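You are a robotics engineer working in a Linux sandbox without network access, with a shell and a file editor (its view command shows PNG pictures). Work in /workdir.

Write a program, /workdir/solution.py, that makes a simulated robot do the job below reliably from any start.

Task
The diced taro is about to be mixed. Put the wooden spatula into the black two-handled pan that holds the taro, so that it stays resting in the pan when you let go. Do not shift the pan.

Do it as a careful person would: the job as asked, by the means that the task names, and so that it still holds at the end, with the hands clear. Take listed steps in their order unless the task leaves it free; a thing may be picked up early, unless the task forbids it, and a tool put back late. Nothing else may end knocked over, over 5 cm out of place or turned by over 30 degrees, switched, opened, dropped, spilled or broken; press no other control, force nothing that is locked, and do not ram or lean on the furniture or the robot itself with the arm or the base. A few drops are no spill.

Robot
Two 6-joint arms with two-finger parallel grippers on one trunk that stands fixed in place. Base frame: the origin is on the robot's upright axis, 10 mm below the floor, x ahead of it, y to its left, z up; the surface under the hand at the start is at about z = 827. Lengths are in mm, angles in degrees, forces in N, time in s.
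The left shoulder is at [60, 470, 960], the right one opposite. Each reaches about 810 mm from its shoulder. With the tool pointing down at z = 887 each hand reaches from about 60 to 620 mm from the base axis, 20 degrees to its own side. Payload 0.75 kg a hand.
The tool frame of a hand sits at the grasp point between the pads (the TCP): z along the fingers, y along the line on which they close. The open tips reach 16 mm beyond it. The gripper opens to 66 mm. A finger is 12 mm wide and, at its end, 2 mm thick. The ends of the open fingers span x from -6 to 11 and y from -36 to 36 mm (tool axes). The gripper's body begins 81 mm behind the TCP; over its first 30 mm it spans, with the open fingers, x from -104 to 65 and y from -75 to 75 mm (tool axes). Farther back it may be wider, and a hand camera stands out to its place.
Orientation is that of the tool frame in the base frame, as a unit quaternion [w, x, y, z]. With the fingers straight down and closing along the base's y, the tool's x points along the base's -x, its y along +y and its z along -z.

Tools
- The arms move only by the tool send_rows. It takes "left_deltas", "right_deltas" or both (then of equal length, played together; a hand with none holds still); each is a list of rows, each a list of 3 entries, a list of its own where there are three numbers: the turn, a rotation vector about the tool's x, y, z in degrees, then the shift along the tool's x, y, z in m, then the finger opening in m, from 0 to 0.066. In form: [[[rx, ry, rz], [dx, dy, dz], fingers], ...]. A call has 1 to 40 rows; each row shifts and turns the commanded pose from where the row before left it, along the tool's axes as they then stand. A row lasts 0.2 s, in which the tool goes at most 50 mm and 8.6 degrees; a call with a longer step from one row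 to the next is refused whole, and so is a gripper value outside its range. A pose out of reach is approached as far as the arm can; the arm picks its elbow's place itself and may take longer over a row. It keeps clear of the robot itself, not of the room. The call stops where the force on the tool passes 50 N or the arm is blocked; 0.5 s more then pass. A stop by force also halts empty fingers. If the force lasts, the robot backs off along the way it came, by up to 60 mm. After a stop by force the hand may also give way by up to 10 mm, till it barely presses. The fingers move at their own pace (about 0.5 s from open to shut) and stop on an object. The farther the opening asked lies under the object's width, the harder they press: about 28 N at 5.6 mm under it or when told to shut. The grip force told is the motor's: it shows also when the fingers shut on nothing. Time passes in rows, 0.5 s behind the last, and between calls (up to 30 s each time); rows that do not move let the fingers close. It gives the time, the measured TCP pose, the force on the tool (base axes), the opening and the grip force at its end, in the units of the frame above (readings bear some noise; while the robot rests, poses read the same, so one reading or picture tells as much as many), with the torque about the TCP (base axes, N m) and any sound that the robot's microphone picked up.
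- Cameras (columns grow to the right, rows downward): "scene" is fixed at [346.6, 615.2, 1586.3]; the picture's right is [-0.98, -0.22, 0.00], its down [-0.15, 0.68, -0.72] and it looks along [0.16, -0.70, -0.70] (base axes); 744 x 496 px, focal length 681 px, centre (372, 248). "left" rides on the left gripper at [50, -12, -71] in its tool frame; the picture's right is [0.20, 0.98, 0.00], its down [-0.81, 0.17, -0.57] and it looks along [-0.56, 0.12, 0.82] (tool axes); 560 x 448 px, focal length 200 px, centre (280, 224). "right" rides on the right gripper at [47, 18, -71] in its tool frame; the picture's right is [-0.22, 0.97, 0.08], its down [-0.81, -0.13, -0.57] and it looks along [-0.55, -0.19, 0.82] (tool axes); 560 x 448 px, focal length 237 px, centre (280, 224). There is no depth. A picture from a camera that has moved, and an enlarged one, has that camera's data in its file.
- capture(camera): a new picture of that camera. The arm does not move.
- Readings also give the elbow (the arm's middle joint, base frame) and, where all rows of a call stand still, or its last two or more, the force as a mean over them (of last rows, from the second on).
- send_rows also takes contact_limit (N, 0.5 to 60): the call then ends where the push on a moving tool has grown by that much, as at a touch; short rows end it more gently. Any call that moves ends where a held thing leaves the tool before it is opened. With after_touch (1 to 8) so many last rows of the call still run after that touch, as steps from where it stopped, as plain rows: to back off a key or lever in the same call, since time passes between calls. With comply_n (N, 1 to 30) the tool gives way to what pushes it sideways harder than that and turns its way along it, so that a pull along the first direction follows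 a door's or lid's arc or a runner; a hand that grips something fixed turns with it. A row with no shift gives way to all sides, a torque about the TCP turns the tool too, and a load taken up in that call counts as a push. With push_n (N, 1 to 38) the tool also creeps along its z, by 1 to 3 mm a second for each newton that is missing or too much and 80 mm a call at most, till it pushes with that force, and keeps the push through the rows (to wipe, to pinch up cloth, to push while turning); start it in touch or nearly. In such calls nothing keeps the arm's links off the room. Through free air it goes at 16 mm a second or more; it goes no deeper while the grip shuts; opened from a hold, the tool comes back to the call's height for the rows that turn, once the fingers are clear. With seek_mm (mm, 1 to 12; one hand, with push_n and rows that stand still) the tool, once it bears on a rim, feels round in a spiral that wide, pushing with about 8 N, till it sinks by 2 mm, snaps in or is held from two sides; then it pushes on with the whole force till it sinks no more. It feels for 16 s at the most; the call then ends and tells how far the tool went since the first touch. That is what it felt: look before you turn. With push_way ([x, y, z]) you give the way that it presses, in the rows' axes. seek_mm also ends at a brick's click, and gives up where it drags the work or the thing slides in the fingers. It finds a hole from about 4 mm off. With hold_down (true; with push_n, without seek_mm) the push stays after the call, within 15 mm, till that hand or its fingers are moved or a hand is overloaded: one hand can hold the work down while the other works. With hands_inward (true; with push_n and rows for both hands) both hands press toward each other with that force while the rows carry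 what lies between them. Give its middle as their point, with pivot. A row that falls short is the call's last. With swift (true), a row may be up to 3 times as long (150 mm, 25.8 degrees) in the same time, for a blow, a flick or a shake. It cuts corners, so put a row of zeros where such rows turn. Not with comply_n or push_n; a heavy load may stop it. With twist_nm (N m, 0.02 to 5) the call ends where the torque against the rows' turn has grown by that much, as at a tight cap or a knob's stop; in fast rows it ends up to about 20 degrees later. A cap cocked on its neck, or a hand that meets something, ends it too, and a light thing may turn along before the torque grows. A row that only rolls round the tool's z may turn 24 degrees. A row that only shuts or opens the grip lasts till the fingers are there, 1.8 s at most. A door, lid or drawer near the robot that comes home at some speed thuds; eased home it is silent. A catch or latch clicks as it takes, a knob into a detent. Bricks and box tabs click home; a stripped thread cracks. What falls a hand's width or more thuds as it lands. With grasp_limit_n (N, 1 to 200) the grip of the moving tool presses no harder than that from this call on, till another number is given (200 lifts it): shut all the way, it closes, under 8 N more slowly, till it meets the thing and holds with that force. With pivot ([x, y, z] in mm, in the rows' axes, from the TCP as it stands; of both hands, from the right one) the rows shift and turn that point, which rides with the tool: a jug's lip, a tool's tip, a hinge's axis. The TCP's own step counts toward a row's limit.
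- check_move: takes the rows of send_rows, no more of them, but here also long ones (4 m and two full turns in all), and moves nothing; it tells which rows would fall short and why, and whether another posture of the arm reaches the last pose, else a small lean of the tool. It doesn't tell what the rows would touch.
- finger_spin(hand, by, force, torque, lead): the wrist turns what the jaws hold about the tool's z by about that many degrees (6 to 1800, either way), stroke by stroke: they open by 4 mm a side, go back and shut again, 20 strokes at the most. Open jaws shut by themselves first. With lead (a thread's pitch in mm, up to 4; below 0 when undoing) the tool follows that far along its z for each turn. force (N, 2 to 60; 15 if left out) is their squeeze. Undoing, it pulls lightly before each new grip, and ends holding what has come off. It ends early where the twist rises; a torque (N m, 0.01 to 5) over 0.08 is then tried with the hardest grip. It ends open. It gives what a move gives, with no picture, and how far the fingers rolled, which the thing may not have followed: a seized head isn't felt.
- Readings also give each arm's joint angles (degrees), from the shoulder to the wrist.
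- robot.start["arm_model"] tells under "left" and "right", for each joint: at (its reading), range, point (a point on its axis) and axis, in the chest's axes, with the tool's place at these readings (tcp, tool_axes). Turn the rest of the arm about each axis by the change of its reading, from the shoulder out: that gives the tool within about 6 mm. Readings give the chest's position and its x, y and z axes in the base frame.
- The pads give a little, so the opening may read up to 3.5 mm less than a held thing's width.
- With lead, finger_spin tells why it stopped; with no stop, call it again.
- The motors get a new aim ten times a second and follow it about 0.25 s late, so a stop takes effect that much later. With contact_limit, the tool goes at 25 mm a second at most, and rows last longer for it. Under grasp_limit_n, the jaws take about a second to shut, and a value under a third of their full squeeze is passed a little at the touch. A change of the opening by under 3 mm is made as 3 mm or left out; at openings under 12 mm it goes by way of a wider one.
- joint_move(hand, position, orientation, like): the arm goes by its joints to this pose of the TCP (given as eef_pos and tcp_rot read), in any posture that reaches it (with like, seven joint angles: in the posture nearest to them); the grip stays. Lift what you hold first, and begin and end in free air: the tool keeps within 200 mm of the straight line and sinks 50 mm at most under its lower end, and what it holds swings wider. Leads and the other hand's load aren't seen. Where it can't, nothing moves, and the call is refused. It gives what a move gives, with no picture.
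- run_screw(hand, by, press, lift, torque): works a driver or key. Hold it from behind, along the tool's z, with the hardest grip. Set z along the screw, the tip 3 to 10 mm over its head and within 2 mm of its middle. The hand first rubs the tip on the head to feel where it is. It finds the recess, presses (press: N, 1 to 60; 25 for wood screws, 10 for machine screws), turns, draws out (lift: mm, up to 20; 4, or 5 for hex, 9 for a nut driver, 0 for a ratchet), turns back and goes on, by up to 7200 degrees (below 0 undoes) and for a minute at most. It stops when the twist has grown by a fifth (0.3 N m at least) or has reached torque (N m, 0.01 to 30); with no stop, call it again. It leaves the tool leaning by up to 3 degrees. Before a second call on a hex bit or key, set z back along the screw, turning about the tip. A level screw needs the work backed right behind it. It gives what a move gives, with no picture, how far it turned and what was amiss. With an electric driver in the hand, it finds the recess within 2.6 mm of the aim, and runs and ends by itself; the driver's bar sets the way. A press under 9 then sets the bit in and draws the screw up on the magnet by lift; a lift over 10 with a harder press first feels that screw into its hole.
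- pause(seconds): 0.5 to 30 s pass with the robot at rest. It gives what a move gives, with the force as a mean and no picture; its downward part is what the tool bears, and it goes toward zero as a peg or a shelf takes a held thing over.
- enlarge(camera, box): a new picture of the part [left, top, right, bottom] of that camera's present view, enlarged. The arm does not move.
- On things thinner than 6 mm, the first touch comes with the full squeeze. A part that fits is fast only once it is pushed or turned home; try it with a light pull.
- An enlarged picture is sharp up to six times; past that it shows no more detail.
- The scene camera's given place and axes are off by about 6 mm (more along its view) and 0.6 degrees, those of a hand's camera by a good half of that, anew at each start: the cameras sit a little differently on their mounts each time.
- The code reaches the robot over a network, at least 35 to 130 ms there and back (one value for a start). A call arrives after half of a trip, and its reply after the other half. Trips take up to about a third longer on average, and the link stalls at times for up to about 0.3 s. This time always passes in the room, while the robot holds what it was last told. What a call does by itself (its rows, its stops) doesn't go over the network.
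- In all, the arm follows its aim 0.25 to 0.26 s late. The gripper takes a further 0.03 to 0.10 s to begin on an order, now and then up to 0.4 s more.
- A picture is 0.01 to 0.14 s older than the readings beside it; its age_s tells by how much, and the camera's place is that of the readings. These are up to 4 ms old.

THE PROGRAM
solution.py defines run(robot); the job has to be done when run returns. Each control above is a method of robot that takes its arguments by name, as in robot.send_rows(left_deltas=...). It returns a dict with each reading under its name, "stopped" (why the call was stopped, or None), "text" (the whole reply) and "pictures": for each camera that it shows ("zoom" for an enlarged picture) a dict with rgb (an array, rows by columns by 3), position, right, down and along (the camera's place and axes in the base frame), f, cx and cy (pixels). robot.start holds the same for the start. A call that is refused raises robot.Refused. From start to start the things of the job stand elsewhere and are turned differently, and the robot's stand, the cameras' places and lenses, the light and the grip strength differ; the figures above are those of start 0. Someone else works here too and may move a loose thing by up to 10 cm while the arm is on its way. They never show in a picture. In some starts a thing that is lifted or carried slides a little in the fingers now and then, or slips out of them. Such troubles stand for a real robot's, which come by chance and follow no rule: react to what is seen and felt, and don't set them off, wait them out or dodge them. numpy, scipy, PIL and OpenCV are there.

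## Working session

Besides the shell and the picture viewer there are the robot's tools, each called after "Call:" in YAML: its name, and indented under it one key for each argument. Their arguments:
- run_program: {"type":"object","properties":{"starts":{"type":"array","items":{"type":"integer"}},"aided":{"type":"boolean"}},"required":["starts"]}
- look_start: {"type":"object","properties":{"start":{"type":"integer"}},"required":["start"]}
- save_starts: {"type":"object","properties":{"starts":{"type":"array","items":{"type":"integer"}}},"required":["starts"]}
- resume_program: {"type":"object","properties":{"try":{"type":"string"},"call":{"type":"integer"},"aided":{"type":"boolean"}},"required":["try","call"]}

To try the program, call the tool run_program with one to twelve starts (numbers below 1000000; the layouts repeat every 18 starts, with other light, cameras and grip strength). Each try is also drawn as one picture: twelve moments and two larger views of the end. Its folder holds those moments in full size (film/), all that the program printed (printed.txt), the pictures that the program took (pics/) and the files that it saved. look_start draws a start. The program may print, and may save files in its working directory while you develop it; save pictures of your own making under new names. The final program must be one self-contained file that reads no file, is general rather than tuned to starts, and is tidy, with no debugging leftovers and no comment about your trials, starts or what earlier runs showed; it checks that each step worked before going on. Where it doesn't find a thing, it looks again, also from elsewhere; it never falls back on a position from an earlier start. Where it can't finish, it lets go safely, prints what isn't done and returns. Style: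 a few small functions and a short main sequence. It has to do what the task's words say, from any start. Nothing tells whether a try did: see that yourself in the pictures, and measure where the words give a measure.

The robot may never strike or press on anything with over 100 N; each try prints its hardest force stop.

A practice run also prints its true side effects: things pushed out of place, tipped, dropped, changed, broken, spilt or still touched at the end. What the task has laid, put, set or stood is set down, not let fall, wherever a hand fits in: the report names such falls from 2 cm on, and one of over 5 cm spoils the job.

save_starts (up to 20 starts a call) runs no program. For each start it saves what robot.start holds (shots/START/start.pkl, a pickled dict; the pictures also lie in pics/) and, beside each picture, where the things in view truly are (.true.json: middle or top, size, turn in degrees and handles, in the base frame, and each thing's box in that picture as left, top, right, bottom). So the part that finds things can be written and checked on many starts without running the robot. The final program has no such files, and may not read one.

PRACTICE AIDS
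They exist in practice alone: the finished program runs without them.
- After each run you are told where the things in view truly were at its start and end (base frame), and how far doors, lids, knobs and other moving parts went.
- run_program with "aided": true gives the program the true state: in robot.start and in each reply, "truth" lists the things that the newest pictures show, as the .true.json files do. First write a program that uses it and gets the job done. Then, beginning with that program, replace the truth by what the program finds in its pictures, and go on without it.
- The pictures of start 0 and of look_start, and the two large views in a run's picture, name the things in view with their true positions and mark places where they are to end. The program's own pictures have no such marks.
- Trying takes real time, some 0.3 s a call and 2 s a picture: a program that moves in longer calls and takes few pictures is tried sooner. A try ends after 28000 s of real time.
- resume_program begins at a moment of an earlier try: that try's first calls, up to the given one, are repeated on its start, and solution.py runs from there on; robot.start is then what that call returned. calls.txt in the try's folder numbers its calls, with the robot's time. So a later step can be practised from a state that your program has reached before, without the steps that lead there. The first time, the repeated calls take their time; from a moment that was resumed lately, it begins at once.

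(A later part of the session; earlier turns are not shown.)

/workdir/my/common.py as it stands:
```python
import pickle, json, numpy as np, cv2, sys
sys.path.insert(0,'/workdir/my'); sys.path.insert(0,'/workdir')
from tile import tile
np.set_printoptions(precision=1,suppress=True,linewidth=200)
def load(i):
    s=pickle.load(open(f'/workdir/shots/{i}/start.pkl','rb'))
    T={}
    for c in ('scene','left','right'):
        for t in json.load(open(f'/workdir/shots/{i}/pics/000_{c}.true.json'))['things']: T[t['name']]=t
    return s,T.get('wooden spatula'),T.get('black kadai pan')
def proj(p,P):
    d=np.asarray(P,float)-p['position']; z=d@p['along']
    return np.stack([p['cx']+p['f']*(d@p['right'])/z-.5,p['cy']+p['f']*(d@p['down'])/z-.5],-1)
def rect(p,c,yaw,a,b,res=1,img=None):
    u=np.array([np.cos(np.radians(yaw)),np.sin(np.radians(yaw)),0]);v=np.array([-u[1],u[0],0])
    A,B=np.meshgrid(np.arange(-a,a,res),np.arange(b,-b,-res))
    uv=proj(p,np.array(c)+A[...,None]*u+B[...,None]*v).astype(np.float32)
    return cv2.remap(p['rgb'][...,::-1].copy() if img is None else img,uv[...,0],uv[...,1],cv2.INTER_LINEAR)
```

```bash
cd /workdir && cmp core.py solution.py && echo same; wc -l solution.py; cat solution.py
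```

```text
same
621 solution.py
"""Lay the wooden spatula in the pan: the blade on the taro, the handle on the rim.

Lengths are in mm and angles in degrees. A pose is a position and a matrix of axes.
The spatula's x axis runs from its handle to its blade, the pan's through its two handles.
"""
from collections import namedtuple
from itertools import product

import cv2
import numpy as np
from scipy.optimize import differential_evolution
from scipy.spatial.transform import Rotation

Thing = namedtuple("Thing", "centre axes size score", defaults=[0.0])
Grip = namedtuple("Grip", "arm station lean flip")  # station: 0 at the handle's end, 1 at the blade's
Site = namedtuple("Site", "pan arm yaw skew views")
Plan = namedtuple("Plan", "grip goal height", defaults=[None, None])  # without a goal: straight into the pan

UP = np.array([0.0, 0.0, 1.0])
FINGERS_DOWN = np.diag([-1.0, 1.0, -1.0])
ARM_LENGTH, HAND_LENGTH = 605, 200  # shoulder to wrist, wrist to TCP
MOST_STRAIN = 1.04
PINCH = 11  # a flat thing is held this far beyond the TCP
HAND_HULL = np.array([*product((-104, 0, 65), (-75, 0, 75), (-81, -140)), *product([0], (-40, 40), (16, -30))])

# The pan's radius is a first guess. Its proportions are in radii, the spatula's in its own length.
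PAN_RADIUS = 122
PAN_HANDLE_REACH, PAN_HANDLE_HALF_WIDTH, RIM_OVER_COUNTER, SPATULA_LENGTH = 1.47, 0.4, 0.88, 2.35
STATIONS = [0, .01, .04, .2, .37, .45, .53, .65, .76, .92, .97]
HALF_WIDTH = [.010, .028, .041, .040, .039, .046, .062, .087, .096, .102, .095]
ARCH = [-.014, -.014, -.013, -.001, .013, .016, .015, .007, -.003, -.018, -.023]
HALF_THICKNESS = 0.014
HOLD_STATION, REST_STATION, REST_SLOPE = 0.19, 0.31, 17

# Least scores of a believable fit. From close by, the fingers and glare hide much of the spatula.
RIM_SEEN, SPATULA_SEEN, SPATULA_HALF_SEEN, SPATULA_GLIMPSED = 0.25, 0.3, 0.2, 0.12


class Setback(Exception):
    """A step did not work, and the job has to go on from a fresh look."""


# ---------------------------------------------------------------- geometry

def turn(yaw, pitch=0.0, roll=0.0):
    angles = np.stack(np.broadcast_arrays(yaw, pitch, roll), -1)
    return Rotation.from_euler("ZYX", angles, degrees=True).as_matrix()


def tool_axes(yaw, lean=0.0):
    """Fingers down, their tips leaning forward along the heading."""
    return turn(yaw, -lean) @ FINGERS_DOWN


def heading(vector):
    return np.degrees(np.arctan2(vector[1], vector[0]))


def wrap(angle):
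    return (angle + 180) % 360 - 180


def spatula_point(spatula, station, lift=0.0):
    return spatula.centre + spatula.size * spatula.axes @ [station - .5, 0, np.interp(station, STATIONS, ARCH) + lift]


def spatula_ends(spatula):
    return np.array([spatula_point(spatula, station) for station in (0, .5, 1)])


def spatula_outline():
    s = np.r_[0, .01, .025, np.linspace(.05, .95, 22)]
    side = np.c_[s - .5, np.interp(s, STATIONS, HALF_WIDTH), np.interp(s, STATIONS, ARCH)]
    tip = np.linspace([.472, -.07, -.024], [.498, .075, -.025], 6)
    return np.vstack([side * [1, -1, 1], tip, side[::-1]])


def gap_to_pan(pan, points):
    """Least distance from the points to the room that the pan and its handles take up or overhang."""
    x, y, z = ((np.asarray(points) - pan.centre) @ pan.axes).T
    to_handles = np.maximum(abs(x) - PAN_HANDLE_REACH * pan.size, abs(y) - PAN_HANDLE_HALF_WIDTH * pan.size)
    return np.maximum(np.minimum(np.hypot(x, y) - pan.size, to_handles), z - 15).min()


# ---------------------------------------------------------------- seeing

def project(pic, points):
    local = (points - pic["position"]) @ np.c_[pic["right"], pic["down"], pic["along"]]
    return np.float32(pic["f"] * local[..., :2] / np.maximum(local[..., 2:], 1) + [pic["cx"] - .5, pic["cy"] - .5])


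def on_level(pic, pixels, z):
    rays = (pixels - [pic["cx"] - .5, pic["cy"] - .5]) / pic["f"] @ [pic["right"], pic["down"]] + pic["along"]
    return pic["position"] + rays * (z - pic["position"][2]) / np.minimum(rays[..., 2:], -1e-3)


def sample(image, pixels):
    return cv2.remap(np.float32(image), np.float32(pixels), None, cv2.INTER_LINEAR, borderValue=np.nan)


def woodness(pic):
    """About 0 for grey and 1 for the yellow of wood, in the light as in the shade."""
    red, _, blue = cv2.split(cv2.GaussianBlur(np.float32(pic["rgb"]), (0, 0), .7))
    blue *= np.median((red + 10) / (blue + 10))
    return 4 * (red - blue) / cv2.dilate(red + blue + 40, np.ones((9, 9)))


def brightness(pic):
    return cv2.GaussianBlur(np.float32(pic["rgb"]).mean(2), (0, 0), .6) + 20


def fit(pic, outline, match, guess, pivot, shifts, angles, draws):
    """Shift the guess and turn it about the pivot, within these limits, till its outline best matches the picture."""
    def poses(x):
        axes = guess.axes @ turn(*(x[:, 3:] * angles).T)
        lever = (guess.centre - pivot) @ guess.axes + x[:, :3] * shifts
        return pivot + np.einsum("nij,nj->ni", axes, lever), axes

    def cost(x):
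        centres, axes = poses(x.T)
        points = centres[:, None] + guess.size * outline @ axes.transpose(0, 2, 1)
        pixels = project(pic, points)
        outward = (np.roll(pixels, -1, 1) - np.roll(pixels, 1, 1))[..., ::-1] * np.float32([-1, 1])
        step = np.maximum(2, 4.5 * pic["f"] / np.linalg.norm(points - pic["position"], axis=2, keepdims=True))
        outward *= step / (np.hypot(outward[..., :1], outward[..., 1:]) + 1e-6)
        agreement = match(lambda image, k: sample(image, pixels + k * outward))
        return .02 * (x ** 2).sum(0) - np.nan_to_num(agreement).mean(1)

    pool = np.random.default_rng(0).triangular(-1, 0, 1, (draws, 6))
    best = differential_evolution(cost, [(-1, 1)] * 6, init=pool[np.argsort(cost(pool.T))[:100]], maxiter=150,
                                  tol=2e-3, strategy="randtobest1bin", recombination=.9, polish=False, seed=0,
                                  vectorized=True, updating="deferred")
    centres, axes = poses(best.x[None])
    return Thing(centres[0], axes[0], guess.size, -best.fun)


def fit_spatula(pic, guess, pivot, shifts, angles):
    """The spatula's outline is a sharp edge with the colour of wood on its inside only."""
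    wood, light = woodness(pic), brightness(pic)

    def match(across):
        edge = 2 * abs(across(light, -.27) - across(light, .27)) / across(light, -1)
        outside = across(wood, 1)
        return np.tanh(2 * (across(wood, -1) - outside)) * (1 + np.tanh(edge)) / 2 - np.clip(outside - .4, 0, .5)

    return fit(pic, spatula_outline(), match, guess, pivot, shifts, angles, 4000)


def fit_rim(pic, guess, pivot, shifts, angles):
    """The pan's rim is a thin bright line with an even, dark wall on its inside."""
    light = np.log(brightness(pic))

    def match(across):
        wall, inner, line, outer = (across(light, k) for k in (-2, -1, 0, 1))
        step = np.clip(line - np.maximum(wall, inner) - abs(wall - inner), 0, 1)
        return np.sqrt(step * np.clip(line - outer + .15, 0, 1))

    return fit(pic, turn(np.arange(0, 360, 6))[:, :, 0], match, guess, pivot, shifts, angles, 30000)


def best_of(things):
    return max(things, key=lambda thing: thing.score)


def spatula_candidates(pic, z, size, tilt):
    """Fit the spatula, either way round, to every long wood-coloured patch within reach."""
    _, labels, stats, _ = cv2.connectedComponentsWithStats(np.uint8(woodness(pic) > .4))
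    for label in 1 + np.flatnonzero(stats[1:, cv2.CC_STAT_AREA] > 100):
        points = on_level(pic, np.argwhere(labels == label)[:, ::-1], z)
        middle = (points.min(0) + points.max(0)) / 2
        way = np.linalg.eigh(np.cov(points.T))[1][:, -1]
        if .3 * size < np.ptp(points @ way) < 2 * size and np.hypot(*middle[:2]) < 950:
            for yaw in heading(way), heading(-way):
                yield fit_spatula(pic, Thing(middle, turn(yaw), size), middle, (130, 70, 70), (25, tilt, 8))


def pan_candidates(pic, z):
    """Fit the rim at the best few places where a plan view shows a ring, a bare wall and a heap of dice."""
    xs, ys = np.meshgrid(np.arange(200, 1100, 3), np.arange(-700, 700, 3))
    grid = np.dstack([xs, ys, np.full(xs.shape, z)])
    edges = np.minimum(cv2.morphologyEx(np.log(brightness(pic)), cv2.MORPH_GRADIENT, np.ones((3, 3))), .7)
    plan = np.nan_to_num(sample(edges, project(pic, grid)))
    distance = 3 * np.hypot(*np.mgrid[-55:56, -55:56])
    radii = np.arange(.8 * PAN_RADIUS, 1.25 * PAN_RADIUS, 3)
    votes = np.zeros((len(radii), *plan.shape))
    for k, radius in enumerate(radii):
        rim, wall, heap = abs(distance - radius) < 3, abs(distance - .88 * radius) < 5, distance < .4 * radius
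        votes[k] = cv2.filter2D(plan, -1, rim / rim.sum() - wall / wall.sum() + .5 * heap / heap.sum())
    for _ in range(3):
        k, row, column = np.unravel_index(votes.argmax(), votes.shape)
        votes[:, np.linalg.norm(grid - grid[row, column], axis=2) < 50] = 0
        centre = pic["position"] + (grid[row, column] - pic["position"]) * PAN_RADIUS / radii[k]
        yield fit_rim(pic, Thing(centre, np.eye(3), PAN_RADIUS), centre, (40, 40, 40), (0, 2, 2))


def handles_heading(pic, pan):
    """Each of the pan's handles is a pair of bright wires that run from the rim into a dark grip."""
    light = np.log(brightness(pic))

    def around(points):
        mirrored = np.vstack([np.multiply(points, [x, y, 1]) for x, y in product((-1, 1), repeat=2)])
        turned = mirrored @ turn(-np.arange(180)) @ pan.axes.T
        return sample(light, project(pic, pan.centre + pan.size * turned)).reshape(180, 4, -1)

    wire, left, right = (around(np.linspace([1.03, .34 + y, -.01], [1.14, .32 + y, .02], 4)) for y in (0, -.05, .05))
    grip = around([[1.22, .31, .04], [1.27, .29, .05], [1.33, .22, .06], [1.35, .12, .06], [1.34, .02, .06]])
    votes = np.clip(wire - np.maximum(left, right), 0, .4) + np.clip(wire - grip.max(2, keepdims=True), -.2, .5)
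    return np.nan_to_num(votes).mean((1, 2)).argmax()


# ---------------------------------------------------------------- the arms

class Arm:
    def __init__(self, robot, name):
        self.robot, self.name, self.reading = robot, name, robot.start
        self.side = 1 if name == "left" else -1
        self.shoulder = np.add(robot.start["chest position"], robot.start["arm_model"][name]["point"][1])
        self.opening, self.taken_at = 66, None

    def pose(self):
        w, x, y, z = self.reading[self.name + "_tcp_rot"]
        return np.array(self.reading[self.name + "_eef_pos"]), Rotation.from_quat([x, y, z, w]).as_matrix()

    def height(self):
        return self.reading[self.name + "_eef_pos"][2]

    def gap(self):
        return self.reading[self.name + "_grip_width"]

    def holds(self):
        return self.opening == 0 and self.gap() > 4

    def look(self):
        return self.robot.capture(camera=self.name)["pictures"][self.name]

    def strain(self, position, axes):
        """How hard a pose is for the joints: up to 1 it leaves them room to spare."""
        wrist = position - HAND_LENGTH * axes[:, 2] - self.shoulder
        stretch = np.linalg.norm(wrist)
        dip = np.degrees(np.arccos(min(1, stretch / ARM_LENGTH)) - np.arcsin(wrist[2] / stretch))
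        hand = turn(heading(wrist), dip).T @ axes @ turn(0, -90)
        _, bend, _ = Rotation.from_matrix(hand).as_euler("XYX", degrees=True)
        spin = wrap(heading(-axes[:, 0]) - heading(position - self.shoulder))
        return max(stretch / (ARM_LENGTH - 25), 250 / stretch, bend / 115, abs(spin) / 155)

    def path(self, start, goal, step=35):
        """Poses along a straight line, turning the way round that the wrist allows."""
        ends = []
        for position, axes in start, goal:
            yaw, pitch, roll = Rotation.from_matrix(axes @ FINGERS_DOWN).as_euler("ZYX", degrees=True)
            outward = heading(position - self.shoulder)
            ends.append(np.r_[position, outward + wrap(yaw - outward), pitch, roll])
        change = ends[1] - ends[0]
        count = 1 + int(max(np.linalg.norm(change[:3]) / step, np.linalg.norm(change[3:]) / 6))
        return [(q[:3], turn(*q[3:]) @ FINGERS_DOWN) for q in np.linspace(*ends, count + 1)]

    def send(self, rows, **limits):
        for first in range(0, len(rows), 40):
            self.reading = self.robot.send_rows(**{self.name + "_deltas": rows[first:first + 40]}, **limits)
            if self.reading["stopped"]:
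                raise Setback(self.reading["stopped"])

    def move(self, position, axes, within=np.inf, step=35):
        """Go to a pose. The soft joints fall short of it, so go on till the reading is near enough."""
        held = self.holds()
        for _ in range(4):
            poses = self.path(self.pose(), (np.asarray(position), axes), step)
            self.send([[Rotation.from_matrix(a.T @ b).as_rotvec(degrees=True).tolist(),
                        ((q - p) @ a / 1000).tolist(), self.opening / 1000]
                       for (p, a), (q, b) in zip(poses, poses[1:])])
            if held and not self.holds():
                raise Setback("the spatula slipped out of the fingers")
            if np.linalg.norm(self.pose()[0] - position) < within:
                break

    def shift(self, by, **pace):
        position, axes = self.pose()
        self.move(position + by, axes, **pace)

    def rise_to(self, z):
        position, axes = self.pose()
        if position[2] < z - 25:
            self.move(np.r_[position[:2], z], axes, within=25)

    def set_fingers(self, opening, force=200):
        self.opening = opening
        self.send([[[0, 0, 0], [0, 0, 0], opening / 1000]] * 2, grasp_limit_n=force)

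    def feel_down(self, lowest):
        """Sink in small steps till the hand no longer follows them; tell whether it met something."""
        heights = [self.height()]
        while heights[-1] > lowest:
            self.shift(-2 * UP)
            heights.append(self.height())
            steps = 3 if heights[0] - heights[-1] > 6 else 15  # at first, friction alone holds the joints
            if len(heights) > steps and heights[-1 - steps] - heights[-1] < 1.6:
                return True
        return False

    def ease_off(self):
        """Stop pressing, or the fingertips would jam on the surface as they move."""
        pressed = self.height()
        for _ in range(10):
            self.shift(2 * UP)
            if self.reading[self.name + "_ft_force"][2] < 0 or self.height() > pressed + .5:
                break

    def let_go(self):
        """Open just enough to clear what is held, and back off along the fingers."""
        self.set_fingers(min(66, max(self.gap(), 22) + 16))
        self.shift(30 * UP - 50 * self.pose()[1][:, 2], step=12)

    def park(self):
        home = self.shoulder + [120, -200 * self.side, 170]
        position, axes = self.pose()
        if np.linalg.norm(position - home) > 50:
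            if position[2] < home[2] - 100:
                inward = (self.shoulder - position) * [.06, .06, 0]
                self.move(np.r_[position[:2], home[2] - 60] + inward, axes)
            self.opening = 66
            self.move(home, tool_axes(-45 * self.side), within=40)


# ---------------------------------------------------------------- finding

def scene_picture(robot):
    return robot.capture(camera="scene")["pictures"]["scene"]


def find(robot, arms, candidates, least_score, name):
    """Look with the scene camera and, if that fails, with the hands from several places."""
    for arm, x, y in [(None, 0, 0), *product(arms, (300, 430), (130, 330))]:
        if arm:
            arm.move([x, y * arm.side, arm.shoulder[2] + 170], tool_axes(0))
        pic = arm.look() if arm else scene_picture(robot)
        if arm:
            arm.park()
        seen = [thing for thing in candidates(pic) if thing.score > least_score]
        if seen:
            return best_of(seen), pic
    raise Setback(f"the {name} is not to be seen")


def find_spatula(robot, arms, pan):
    """Unless it is clearly propped up on something, the spatula lies flat on the counter."""
    z = pan.centre[2] - RIM_OVER_COUNTER * pan.size + 8
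    spatula, pic = find(robot, arms, lambda pic: spatula_candidates(pic, z, SPATULA_LENGTH * pan.size, 10),
                        SPATULA_SEEN, "spatula")
    if spatula.centre[2] > z + 40:
        return spatula
    end, middle, tip = on_level(pic, project(pic, spatula_ends(spatula)), z)
    return spatula._replace(centre=middle, axes=turn(heading(tip - end)))


def laying_heading(arm, pan):
    """Point the blade away from the shoulder as nearly as keeps the fingers off the pan's handles."""
    outward = heading(pan.centre - arm.shoulder)
    free = heading(pan.axes[:, 0]) + np.r_[40:141, -140:-39]
    return wrap(free[np.argmin(abs(wrap(free - outward)))])


def over_rim(pan, yaw, height):
    return pan.centre + turn(yaw) @ [-1.3 * pan.size, 0, height]


def see_rim(arm, pan, skew, shifts, angles):
    """Give the hand's picture, the rim in it, and how far that is from where it was expected."""
    pic, tcp = arm.look(), arm.pose()[0]
    guess = Thing(tcp + skew @ (pan.centre - tcp), skew, pan.size)
    rim = fit_rim(pic, guess, pic["position"], shifts, angles)
    return pic, rim, np.linalg.norm(rim.centre - guess.centre)


def measure_pan(robot, arms):
    """Find the pan, then measure its rim from where the hand will lay the spatula.

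    Gives the pan, the arm on its side, the heading to lay the spatula in, the skew (the turn by
    which that hand's readings are out of level there) and the pictures, each with the rim it shows.
    """
    far, far_pic = find(robot, arms, lambda pic: pan_candidates(pic, arms[0].shoulder[2] - 30), RIM_SEEN, "pan")
    pan = far._replace(axes=turn(handles_heading(far_pic, far)))
    arm = min(arms, key=lambda arm: np.linalg.norm(pan.centre - arm.shoulder))
    yaw, skew, views = laying_heading(arm, pan), np.eye(3), [(far_pic, far)]
    for height, shift, angle in (190, 70, 13), (100, 25, 5):
        arm.move(over_rim(pan, yaw, height), skew @ tool_axes(yaw, 35), within=12)
        (pic, near, _), tcp = see_rim(arm, pan, skew, [shift] * 3, [angle] * 3), arm.pose()[0]
        if near.score < RIM_SEEN:
            raise Setback("the hand does not see the pan's rim")
        skew = Rotation.align_vectors([near.axes[:, 2]], [UP])[0].as_matrix()
        ray = (near.centre - pic["position"]) @ skew / near.size
        baseline = (far.centre - far_pic["position"]) / far.size - ray
        size = (pic["position"] - far_pic["position"]) @ baseline / (baseline @ baseline)
        size = np.clip(size, .88 * PAN_RADIUS, 1.12 * PAN_RADIUS)
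        pan = Thing(tcp + (pic["position"] - tcp) @ skew + size * ray, pan.axes, size)
        views.append((pic, near))
    return Site(pan, arm, yaw, skew, views)


def lies_in_pan(pic, rim):
    """Whether the spatula's middle and its blade's tip are both seen inside the rim."""
    for spatula in spatula_candidates(pic, rim.centre[2], SPATULA_LENGTH * rim.size, 30):
        _, middle, tip = on_level(pic, project(pic, spatula_ends(spatula)), rim.centre[2]) - rim.centre
        if spatula.score > SPATULA_SEEN and max(np.linalg.norm(middle), np.linalg.norm(tip)) < .95 * rim.size:
            return True
    return False


# ---------------------------------------------------------------- planning

def grip_pose(spatula, grip, back=0):
    axes = tool_axes(heading(spatula.axes[:, 0]) + grip.flip, grip.lean)
    return spatula_point(spatula, grip.station) - (PINCH + back) * axes[:, 2], axes


def grip_strain(spatula, grip, pan):
    """Up to 1 where the arm reaches this grip and the hand stays clear of the pan."""
    poses = [grip_pose(spatula, grip, back) for back in (0, 100)]
    gap = min(gap_to_pan(pan, position + HAND_HULL @ axes.T) for position, axes in poses)
    return max(1 + (30 - gap) / 600, *(grip.arm.strain(*pose) for pose in poses))


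def resting_spatula(site, station):
    """The spatula as it is to lie, with this station of its handle on the rim."""
    spatula = Thing(np.zeros(3), turn(site.yaw, REST_SLOPE), SPATULA_LENGTH * site.pan.size)
    rim = site.pan.centre - site.pan.size * turn(site.yaw)[:, 0]
    return spatula._replace(centre=rim - spatula_point(spatula, station, -HALF_THICKNESS))


def laying_grip(site):
    """The grip near the handle's end, slanted toward the blade as far as the reach to the pan calls for."""
    position = spatula_point(resting_spatula(site, REST_STATION), HOLD_STATION)
    strains = {lean: site.arm.strain(position, tool_axes(site.yaw, lean - REST_SLOPE)) for lean in range(25, 46, 3)}
    return Grip(site.arm, HOLD_STATION, min(strains, key=lambda lean: max(.97, strains[lean])), 0)


def is_handy(spatula, grip, pan, strain=1.0):
    return grip_strain(spatula, grip, pan) < strain and gap_to_pan(pan, spatula_ends(spatula)) > 30


def swing(grip, spatula, goal, pan):
    """The height at which to turn the spatula over its goal, clear of the pan, and the strain of doing so."""
    (position, axes), end = grip_pose(spatula, grip), grip_pose(goal, grip)
    ends = (spatula_ends(spatula) - position) @ axes
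    poses = grip.arm.path((end[0], axes), end)[::3]
    height = 85 if min(gap_to_pan(pan, p + ends @ a.T) for p, a in poses) > 45 else 180
    return height, max(grip.arm.strain(p + height * UP, a) for p, a in poses)


def staging_places(site, size):
    """Ways to lay the spatula along the strip of counter in front of the hob."""
    pan, side = site.pan, site.arm.side
    for ahead, aside, yaw in [*product([2.45], np.linspace(.6, 2.1, 6), [-65]),
                              *product([2.7], np.linspace(.6, 2.4, 7), [-77]), (2.6, 2.1, 70), (2.6, 2.1, -110)]:
        centre = pan.centre - pan.size * np.array([ahead, aside * side, RIM_OVER_COUNTER]) + 8 * UP
        yield Thing(centre, turn(yaw * side), size)


def choose_plan(spatula, site, arms):
    """Lay the spatula in at once if it lies right for that; else move it to where it does, or into the open."""
    pan, last_grip, plans = site.pan, laying_grip(site), []
    if is_handy(spatula, last_grip, pan):
        return Plan(last_grip)
    grips = [Grip(*choice) for choice in product(arms, (.1, .2, .38, .45), (0, 15, 30, 45), (0, 180))]
    strains = {grip: grip_strain(spatula, grip, pan) for grip in grips}
    for goal in staging_places(site, spatula.size):
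        detour = not is_handy(goal, last_grip, pan, .97)
        if detour and np.linalg.norm(goal.centre - spatula.centre) < 60:
            continue
        for grip in (grip for grip in grips if strains[grip] < MOST_STRAIN):
            height, strain = swing(grip, spatula, goal, pan)
            strain = max(.95, strain, strains[grip], grip_strain(goal, grip, pan))
            awkward = grip.lean / 300 + abs(grip.station - .38) + height / 2000
            off_centre = (abs(goal.centre[1]) - 3 * goal.centre[0]) / 2000
            plans.append((10 * strain + .5 * detour + awkward + off_centre, Plan(grip, goal, height)))
    if not plans:
        raise Setback("neither hand can get at the spatula")
    return min(plans, key=lambda plan: plan[0])[1]


# ---------------------------------------------------------------- handling

def survey(spatula, grip):
    """Look steeply down on the whole spatula: seen along its length, much of it may be lost in glare."""
    view = grip._replace(station=.75 if grip.flip else .25, lean=grip.lean / 2)
    grip.arm.move(*grip_pose(spatula, view, 220), within=30)
    seen = list(spatula_candidates(grip.arm.look(), spatula.centre[2], spatula.size, 30))
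    if not seen or best_of(seen).score < SPATULA_SEEN:
        raise Setback("the hand does not see the spatula")
    return best_of(seen)


def approach(spatula, grip):
    """Bring the open fingers just over the handle and give the spatula as seen from there, or None if it has moved."""
    for back in 120, 60, 35:
        grip.arm.move(*grip_pose(spatula, grip, back), within=8)
        pic, aim = grip.arm.look(), spatula_point(spatula, grip.station)
        spatula = fit_spatula(pic, spatula, aim, (50, 50, 25), (8, 6, 6))
        drift = np.linalg.norm(spatula_point(spatula, grip.station) - aim)
        if spatula.score < SPATULA_GLIMPSED or drift > 10 + back / 4:
            return None
    return spatula


def reach_for(spatula, site, arms):
    """Choose a plan and get the hand ready for it; choose anew if a closer look shows that it will not do."""
    for _ in range(3):
        plan = choose_plan(spatula, site, arms)
        spatula = survey(spatula, plan.grip)
        close_up = grip_strain(spatula, plan.grip, site.pan) < MOST_STRAIN and approach(spatula, plan.grip)
        if close_up:
            return close_up, plan
        plan.grip.arm.park()
    raise Setback("the hand does not get to the spatula")


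def see_held(grip, size, least_score):
    """Measure how the spatula has slid or tilted in the fingers, and give it in the tool's frame."""
    pic, (position, axes) = grip.arm.look(), grip.arm.pose()
    meant_position, meant_axes = grip_pose(Thing(np.zeros(3), np.eye(3), size), grip)
    guess = Thing(position - axes @ meant_axes.T @ meant_position, axes @ meant_axes.T, size)
    seen = fit_spatula(pic, guess, position + PINCH * axes[:, 2], (45, 7, 6), (2.5, 35, 4))
    if seen.score < least_score:
        raise Setback("the spatula does not sit in the fingers as it should")
    return Thing((seen.centre - position) @ axes, axes.T @ seen.axes, size)


def pick_up(spatula, grip):
    """Pinch the handle with the fingertips just touching the counter, gently at first, and lift it a little."""
    arm, (position, axes) = grip.arm, grip_pose(spatula, grip)
    arm.opening = 52
    arm.move(position + 22 * UP, axes, within=4, step=12)
    arm.feel_down(position[2] - 16)
    arm.taken_at = arm.pose()
    for _ in range(4):
        arm.ease_off()
        arm.set_fingers(0, force=7)
        if arm.gap() < 30:
            break
    if not 14 < arm.gap() < 34:
        arm.let_go()
        raise Setback("the fingers missed the handle")
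    arm.set_fingers(0)
    arm.shift(45 * UP, step=10)


def set_down(arm, position, axes, height):
    """Carry the spatula at this height to a pose on the counter, and let go once it bears."""
    arm.rise_to(position[2] + height)
    arm.move(position + height * UP, arm.pose()[1], within=20)
    arm.move(position + height * UP, axes)
    arm.move(position + 30 * UP, axes, within=8, step=15)
    if not arm.feel_down(position[2] - 40):
        raise Setback("there is no counter under the spatula")
    arm.ease_off()
    arm.let_go()


def pose_to_lay(held, site):
    """The tool's pose that puts the held spatula to rest, with the fingers outside the rim."""
    pinched_at = .5 + (PINCH * UP - held.centre) @ held.axes[:, 0] / held.size
    if pinched_at > REST_STATION:
        raise Setback("the spatula is held too short to reach into the pan")
    rest = resting_spatula(site, max(REST_STATION, pinched_at + .11))
    axes = rest.axes @ held.axes.T
    return rest.centre - axes @ held.centre, site.skew @ axes


def lay_in_pan(grip, size, site):
    """Carry the spatula level over the rim, dip its blade, lower it till it bears, and let go."""
    arm, above = grip.arm, over_rim(site.pan, site.yaw, 100)
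    arm.rise_to(above[2])
    arm.move(above, site.skew @ turn(site.yaw) @ see_held(grip, size, SPATULA_GLIMPSED).axes.T, within=15)
    if see_rim(arm, site.pan, site.skew, (110, 110, 8), (0, 2, 2))[2] > 20:
        raise Setback("the pan is no longer where it was")
    for height in 65, 45, 28:
        position, axes = pose_to_lay(see_held(grip, size, SPATULA_HALF_SEEN), site)
        arm.move(position + height * UP, axes, within=height / 5, step=12)
    if np.linalg.norm(arm.pose()[0] - position - height * UP) > 20:
        raise Setback("the hand does not get to the pan")
    arm.feel_down(position[2] - 8)  # no deeper: the spatula may tilt in the fingers instead of stopping them
    arm.let_go()


def clear_hands(arms):
    """Put back whatever a hand still holds, and draw both hands out of the way."""
    for arm in arms:
        if arm.holds():
            set_down(arm, *arm.taken_at, 200)
        arm.park()


def next_step(robot, arms):
    """Tell whether the spatula rests in the pan. If not, lay it in, or move it to where that can be done from."""
    clear_hands(arms)
    site = measure_pan(robot, arms)
    clear_hands(arms)
    if any(lies_in_pan(*view) for view in site.views):
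        return True
    spatula, plan = reach_for(find_spatula(robot, arms, site.pan), site, arms)
    pick_up(spatula, plan.grip)
    if plan.goal:
        set_down(plan.grip.arm, *grip_pose(plan.goal, plan.grip), plan.height)
    else:
        lay_in_pan(plan.grip, spatula.size, site)
    return False


def run(robot):
    arms = [Arm(robot, "left"), Arm(robot, "right")]
    for _ in range(14):
        try:
            if next_step(robot, arms):
                print("The spatula rests in the pan.")
                return
        except (Setback, robot.Refused) as setback:
            print("Setback:", setback)
    try:
        clear_hands(arms)
    except (Setback, robot.Refused) as setback:
        print("The hands are not clear:", setback)
    print("Not done: the spatula was not seen resting in the pan.")
```

```bash
cd /workdir/my && cat ends.py && python3 ends.py 018
```

```text
from common import *
import core, glob
from core import *
ims=[]
def rd(f):
    j=json.load(open(f[:-4]+'.json')); 
    return j, cv2.imread(f)
for d in sorted(sum((glob.glob(f'/workdir/runs/{p}_*') for p in sys.argv[1:]),[])):
    fs=sorted(glob.glob(d+'/pics/*_scene.png')); j,a=rd(fs[0]); _,b=rd(fs[-1])
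    if 'position' not in j: print(j); break
    pic={k:(np.array(v) if isinstance(v,list) else v) for k,v in j.items()}; pic['rgb']=a[...,::-1]
    rim=best_of(pan_candidates(pic,930)); u,v=project(pic,rim.centre).astype(int)
    ring=project(pic,rim.centre+rim.size*turn(np.arange(0,360,2))[:,:,0]@rim.axes.T)
    m=np.zeros(a.shape[:2],np.uint8); cv2.polylines(m,[np.int32(ring)],True,255,9)
    pb=dict(pic,rgb=b[...,::-1]); m[cv2.dilate(np.uint8(woodness(pb)>.3),np.ones((15,15)))>0]=0
    W=np.eye(2,3,dtype=np.float32)
    _,W=cv2.findTransformECC(cv2.cvtColor(a,6),cv2.cvtColor(b,6),W,cv2.MOTION_TRANSLATION,(3,100,1e-6),m,1)
    mm=np.hypot(*W[:,2])*np.linalg.norm(rim.centre-pic['position'])/pic['f']
    print(d.split('/')[-1],'pan shift %.1f mm'%mm)
    c=cv2.copyMakeBorder(b,200,200,200,200,0)[v+50:v+350,u+30:u+370]; c=cv2.resize(c,None,fx=1.3,fy=1.3)
    cv2.putText(c,d.split('_')[-1],(5,20),0,.7,(0,0,255),2); ims.append(c)
tile(ims,4,'a.png',442)
018_start1020 pan shift 0.1 mm
018_start1021 pan shift 0.0 mm
018_start1022 pan shift 0.1 mm
018_start1023 pan shift 0.0 mm
018_start1024 pan shift 0.1 mm
018_start1025 pan shift 0.0 mm
018_start20016 pan shift 0.1 mm
018_start20017 pan shift 0.0 mm
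018_start20018 pan shift 0.0 mm
018_start20019 pan shift 0.4 mm
018_start20020 pan shift 0.1 mm
018_start20021 pan shift 0.1 mm
```

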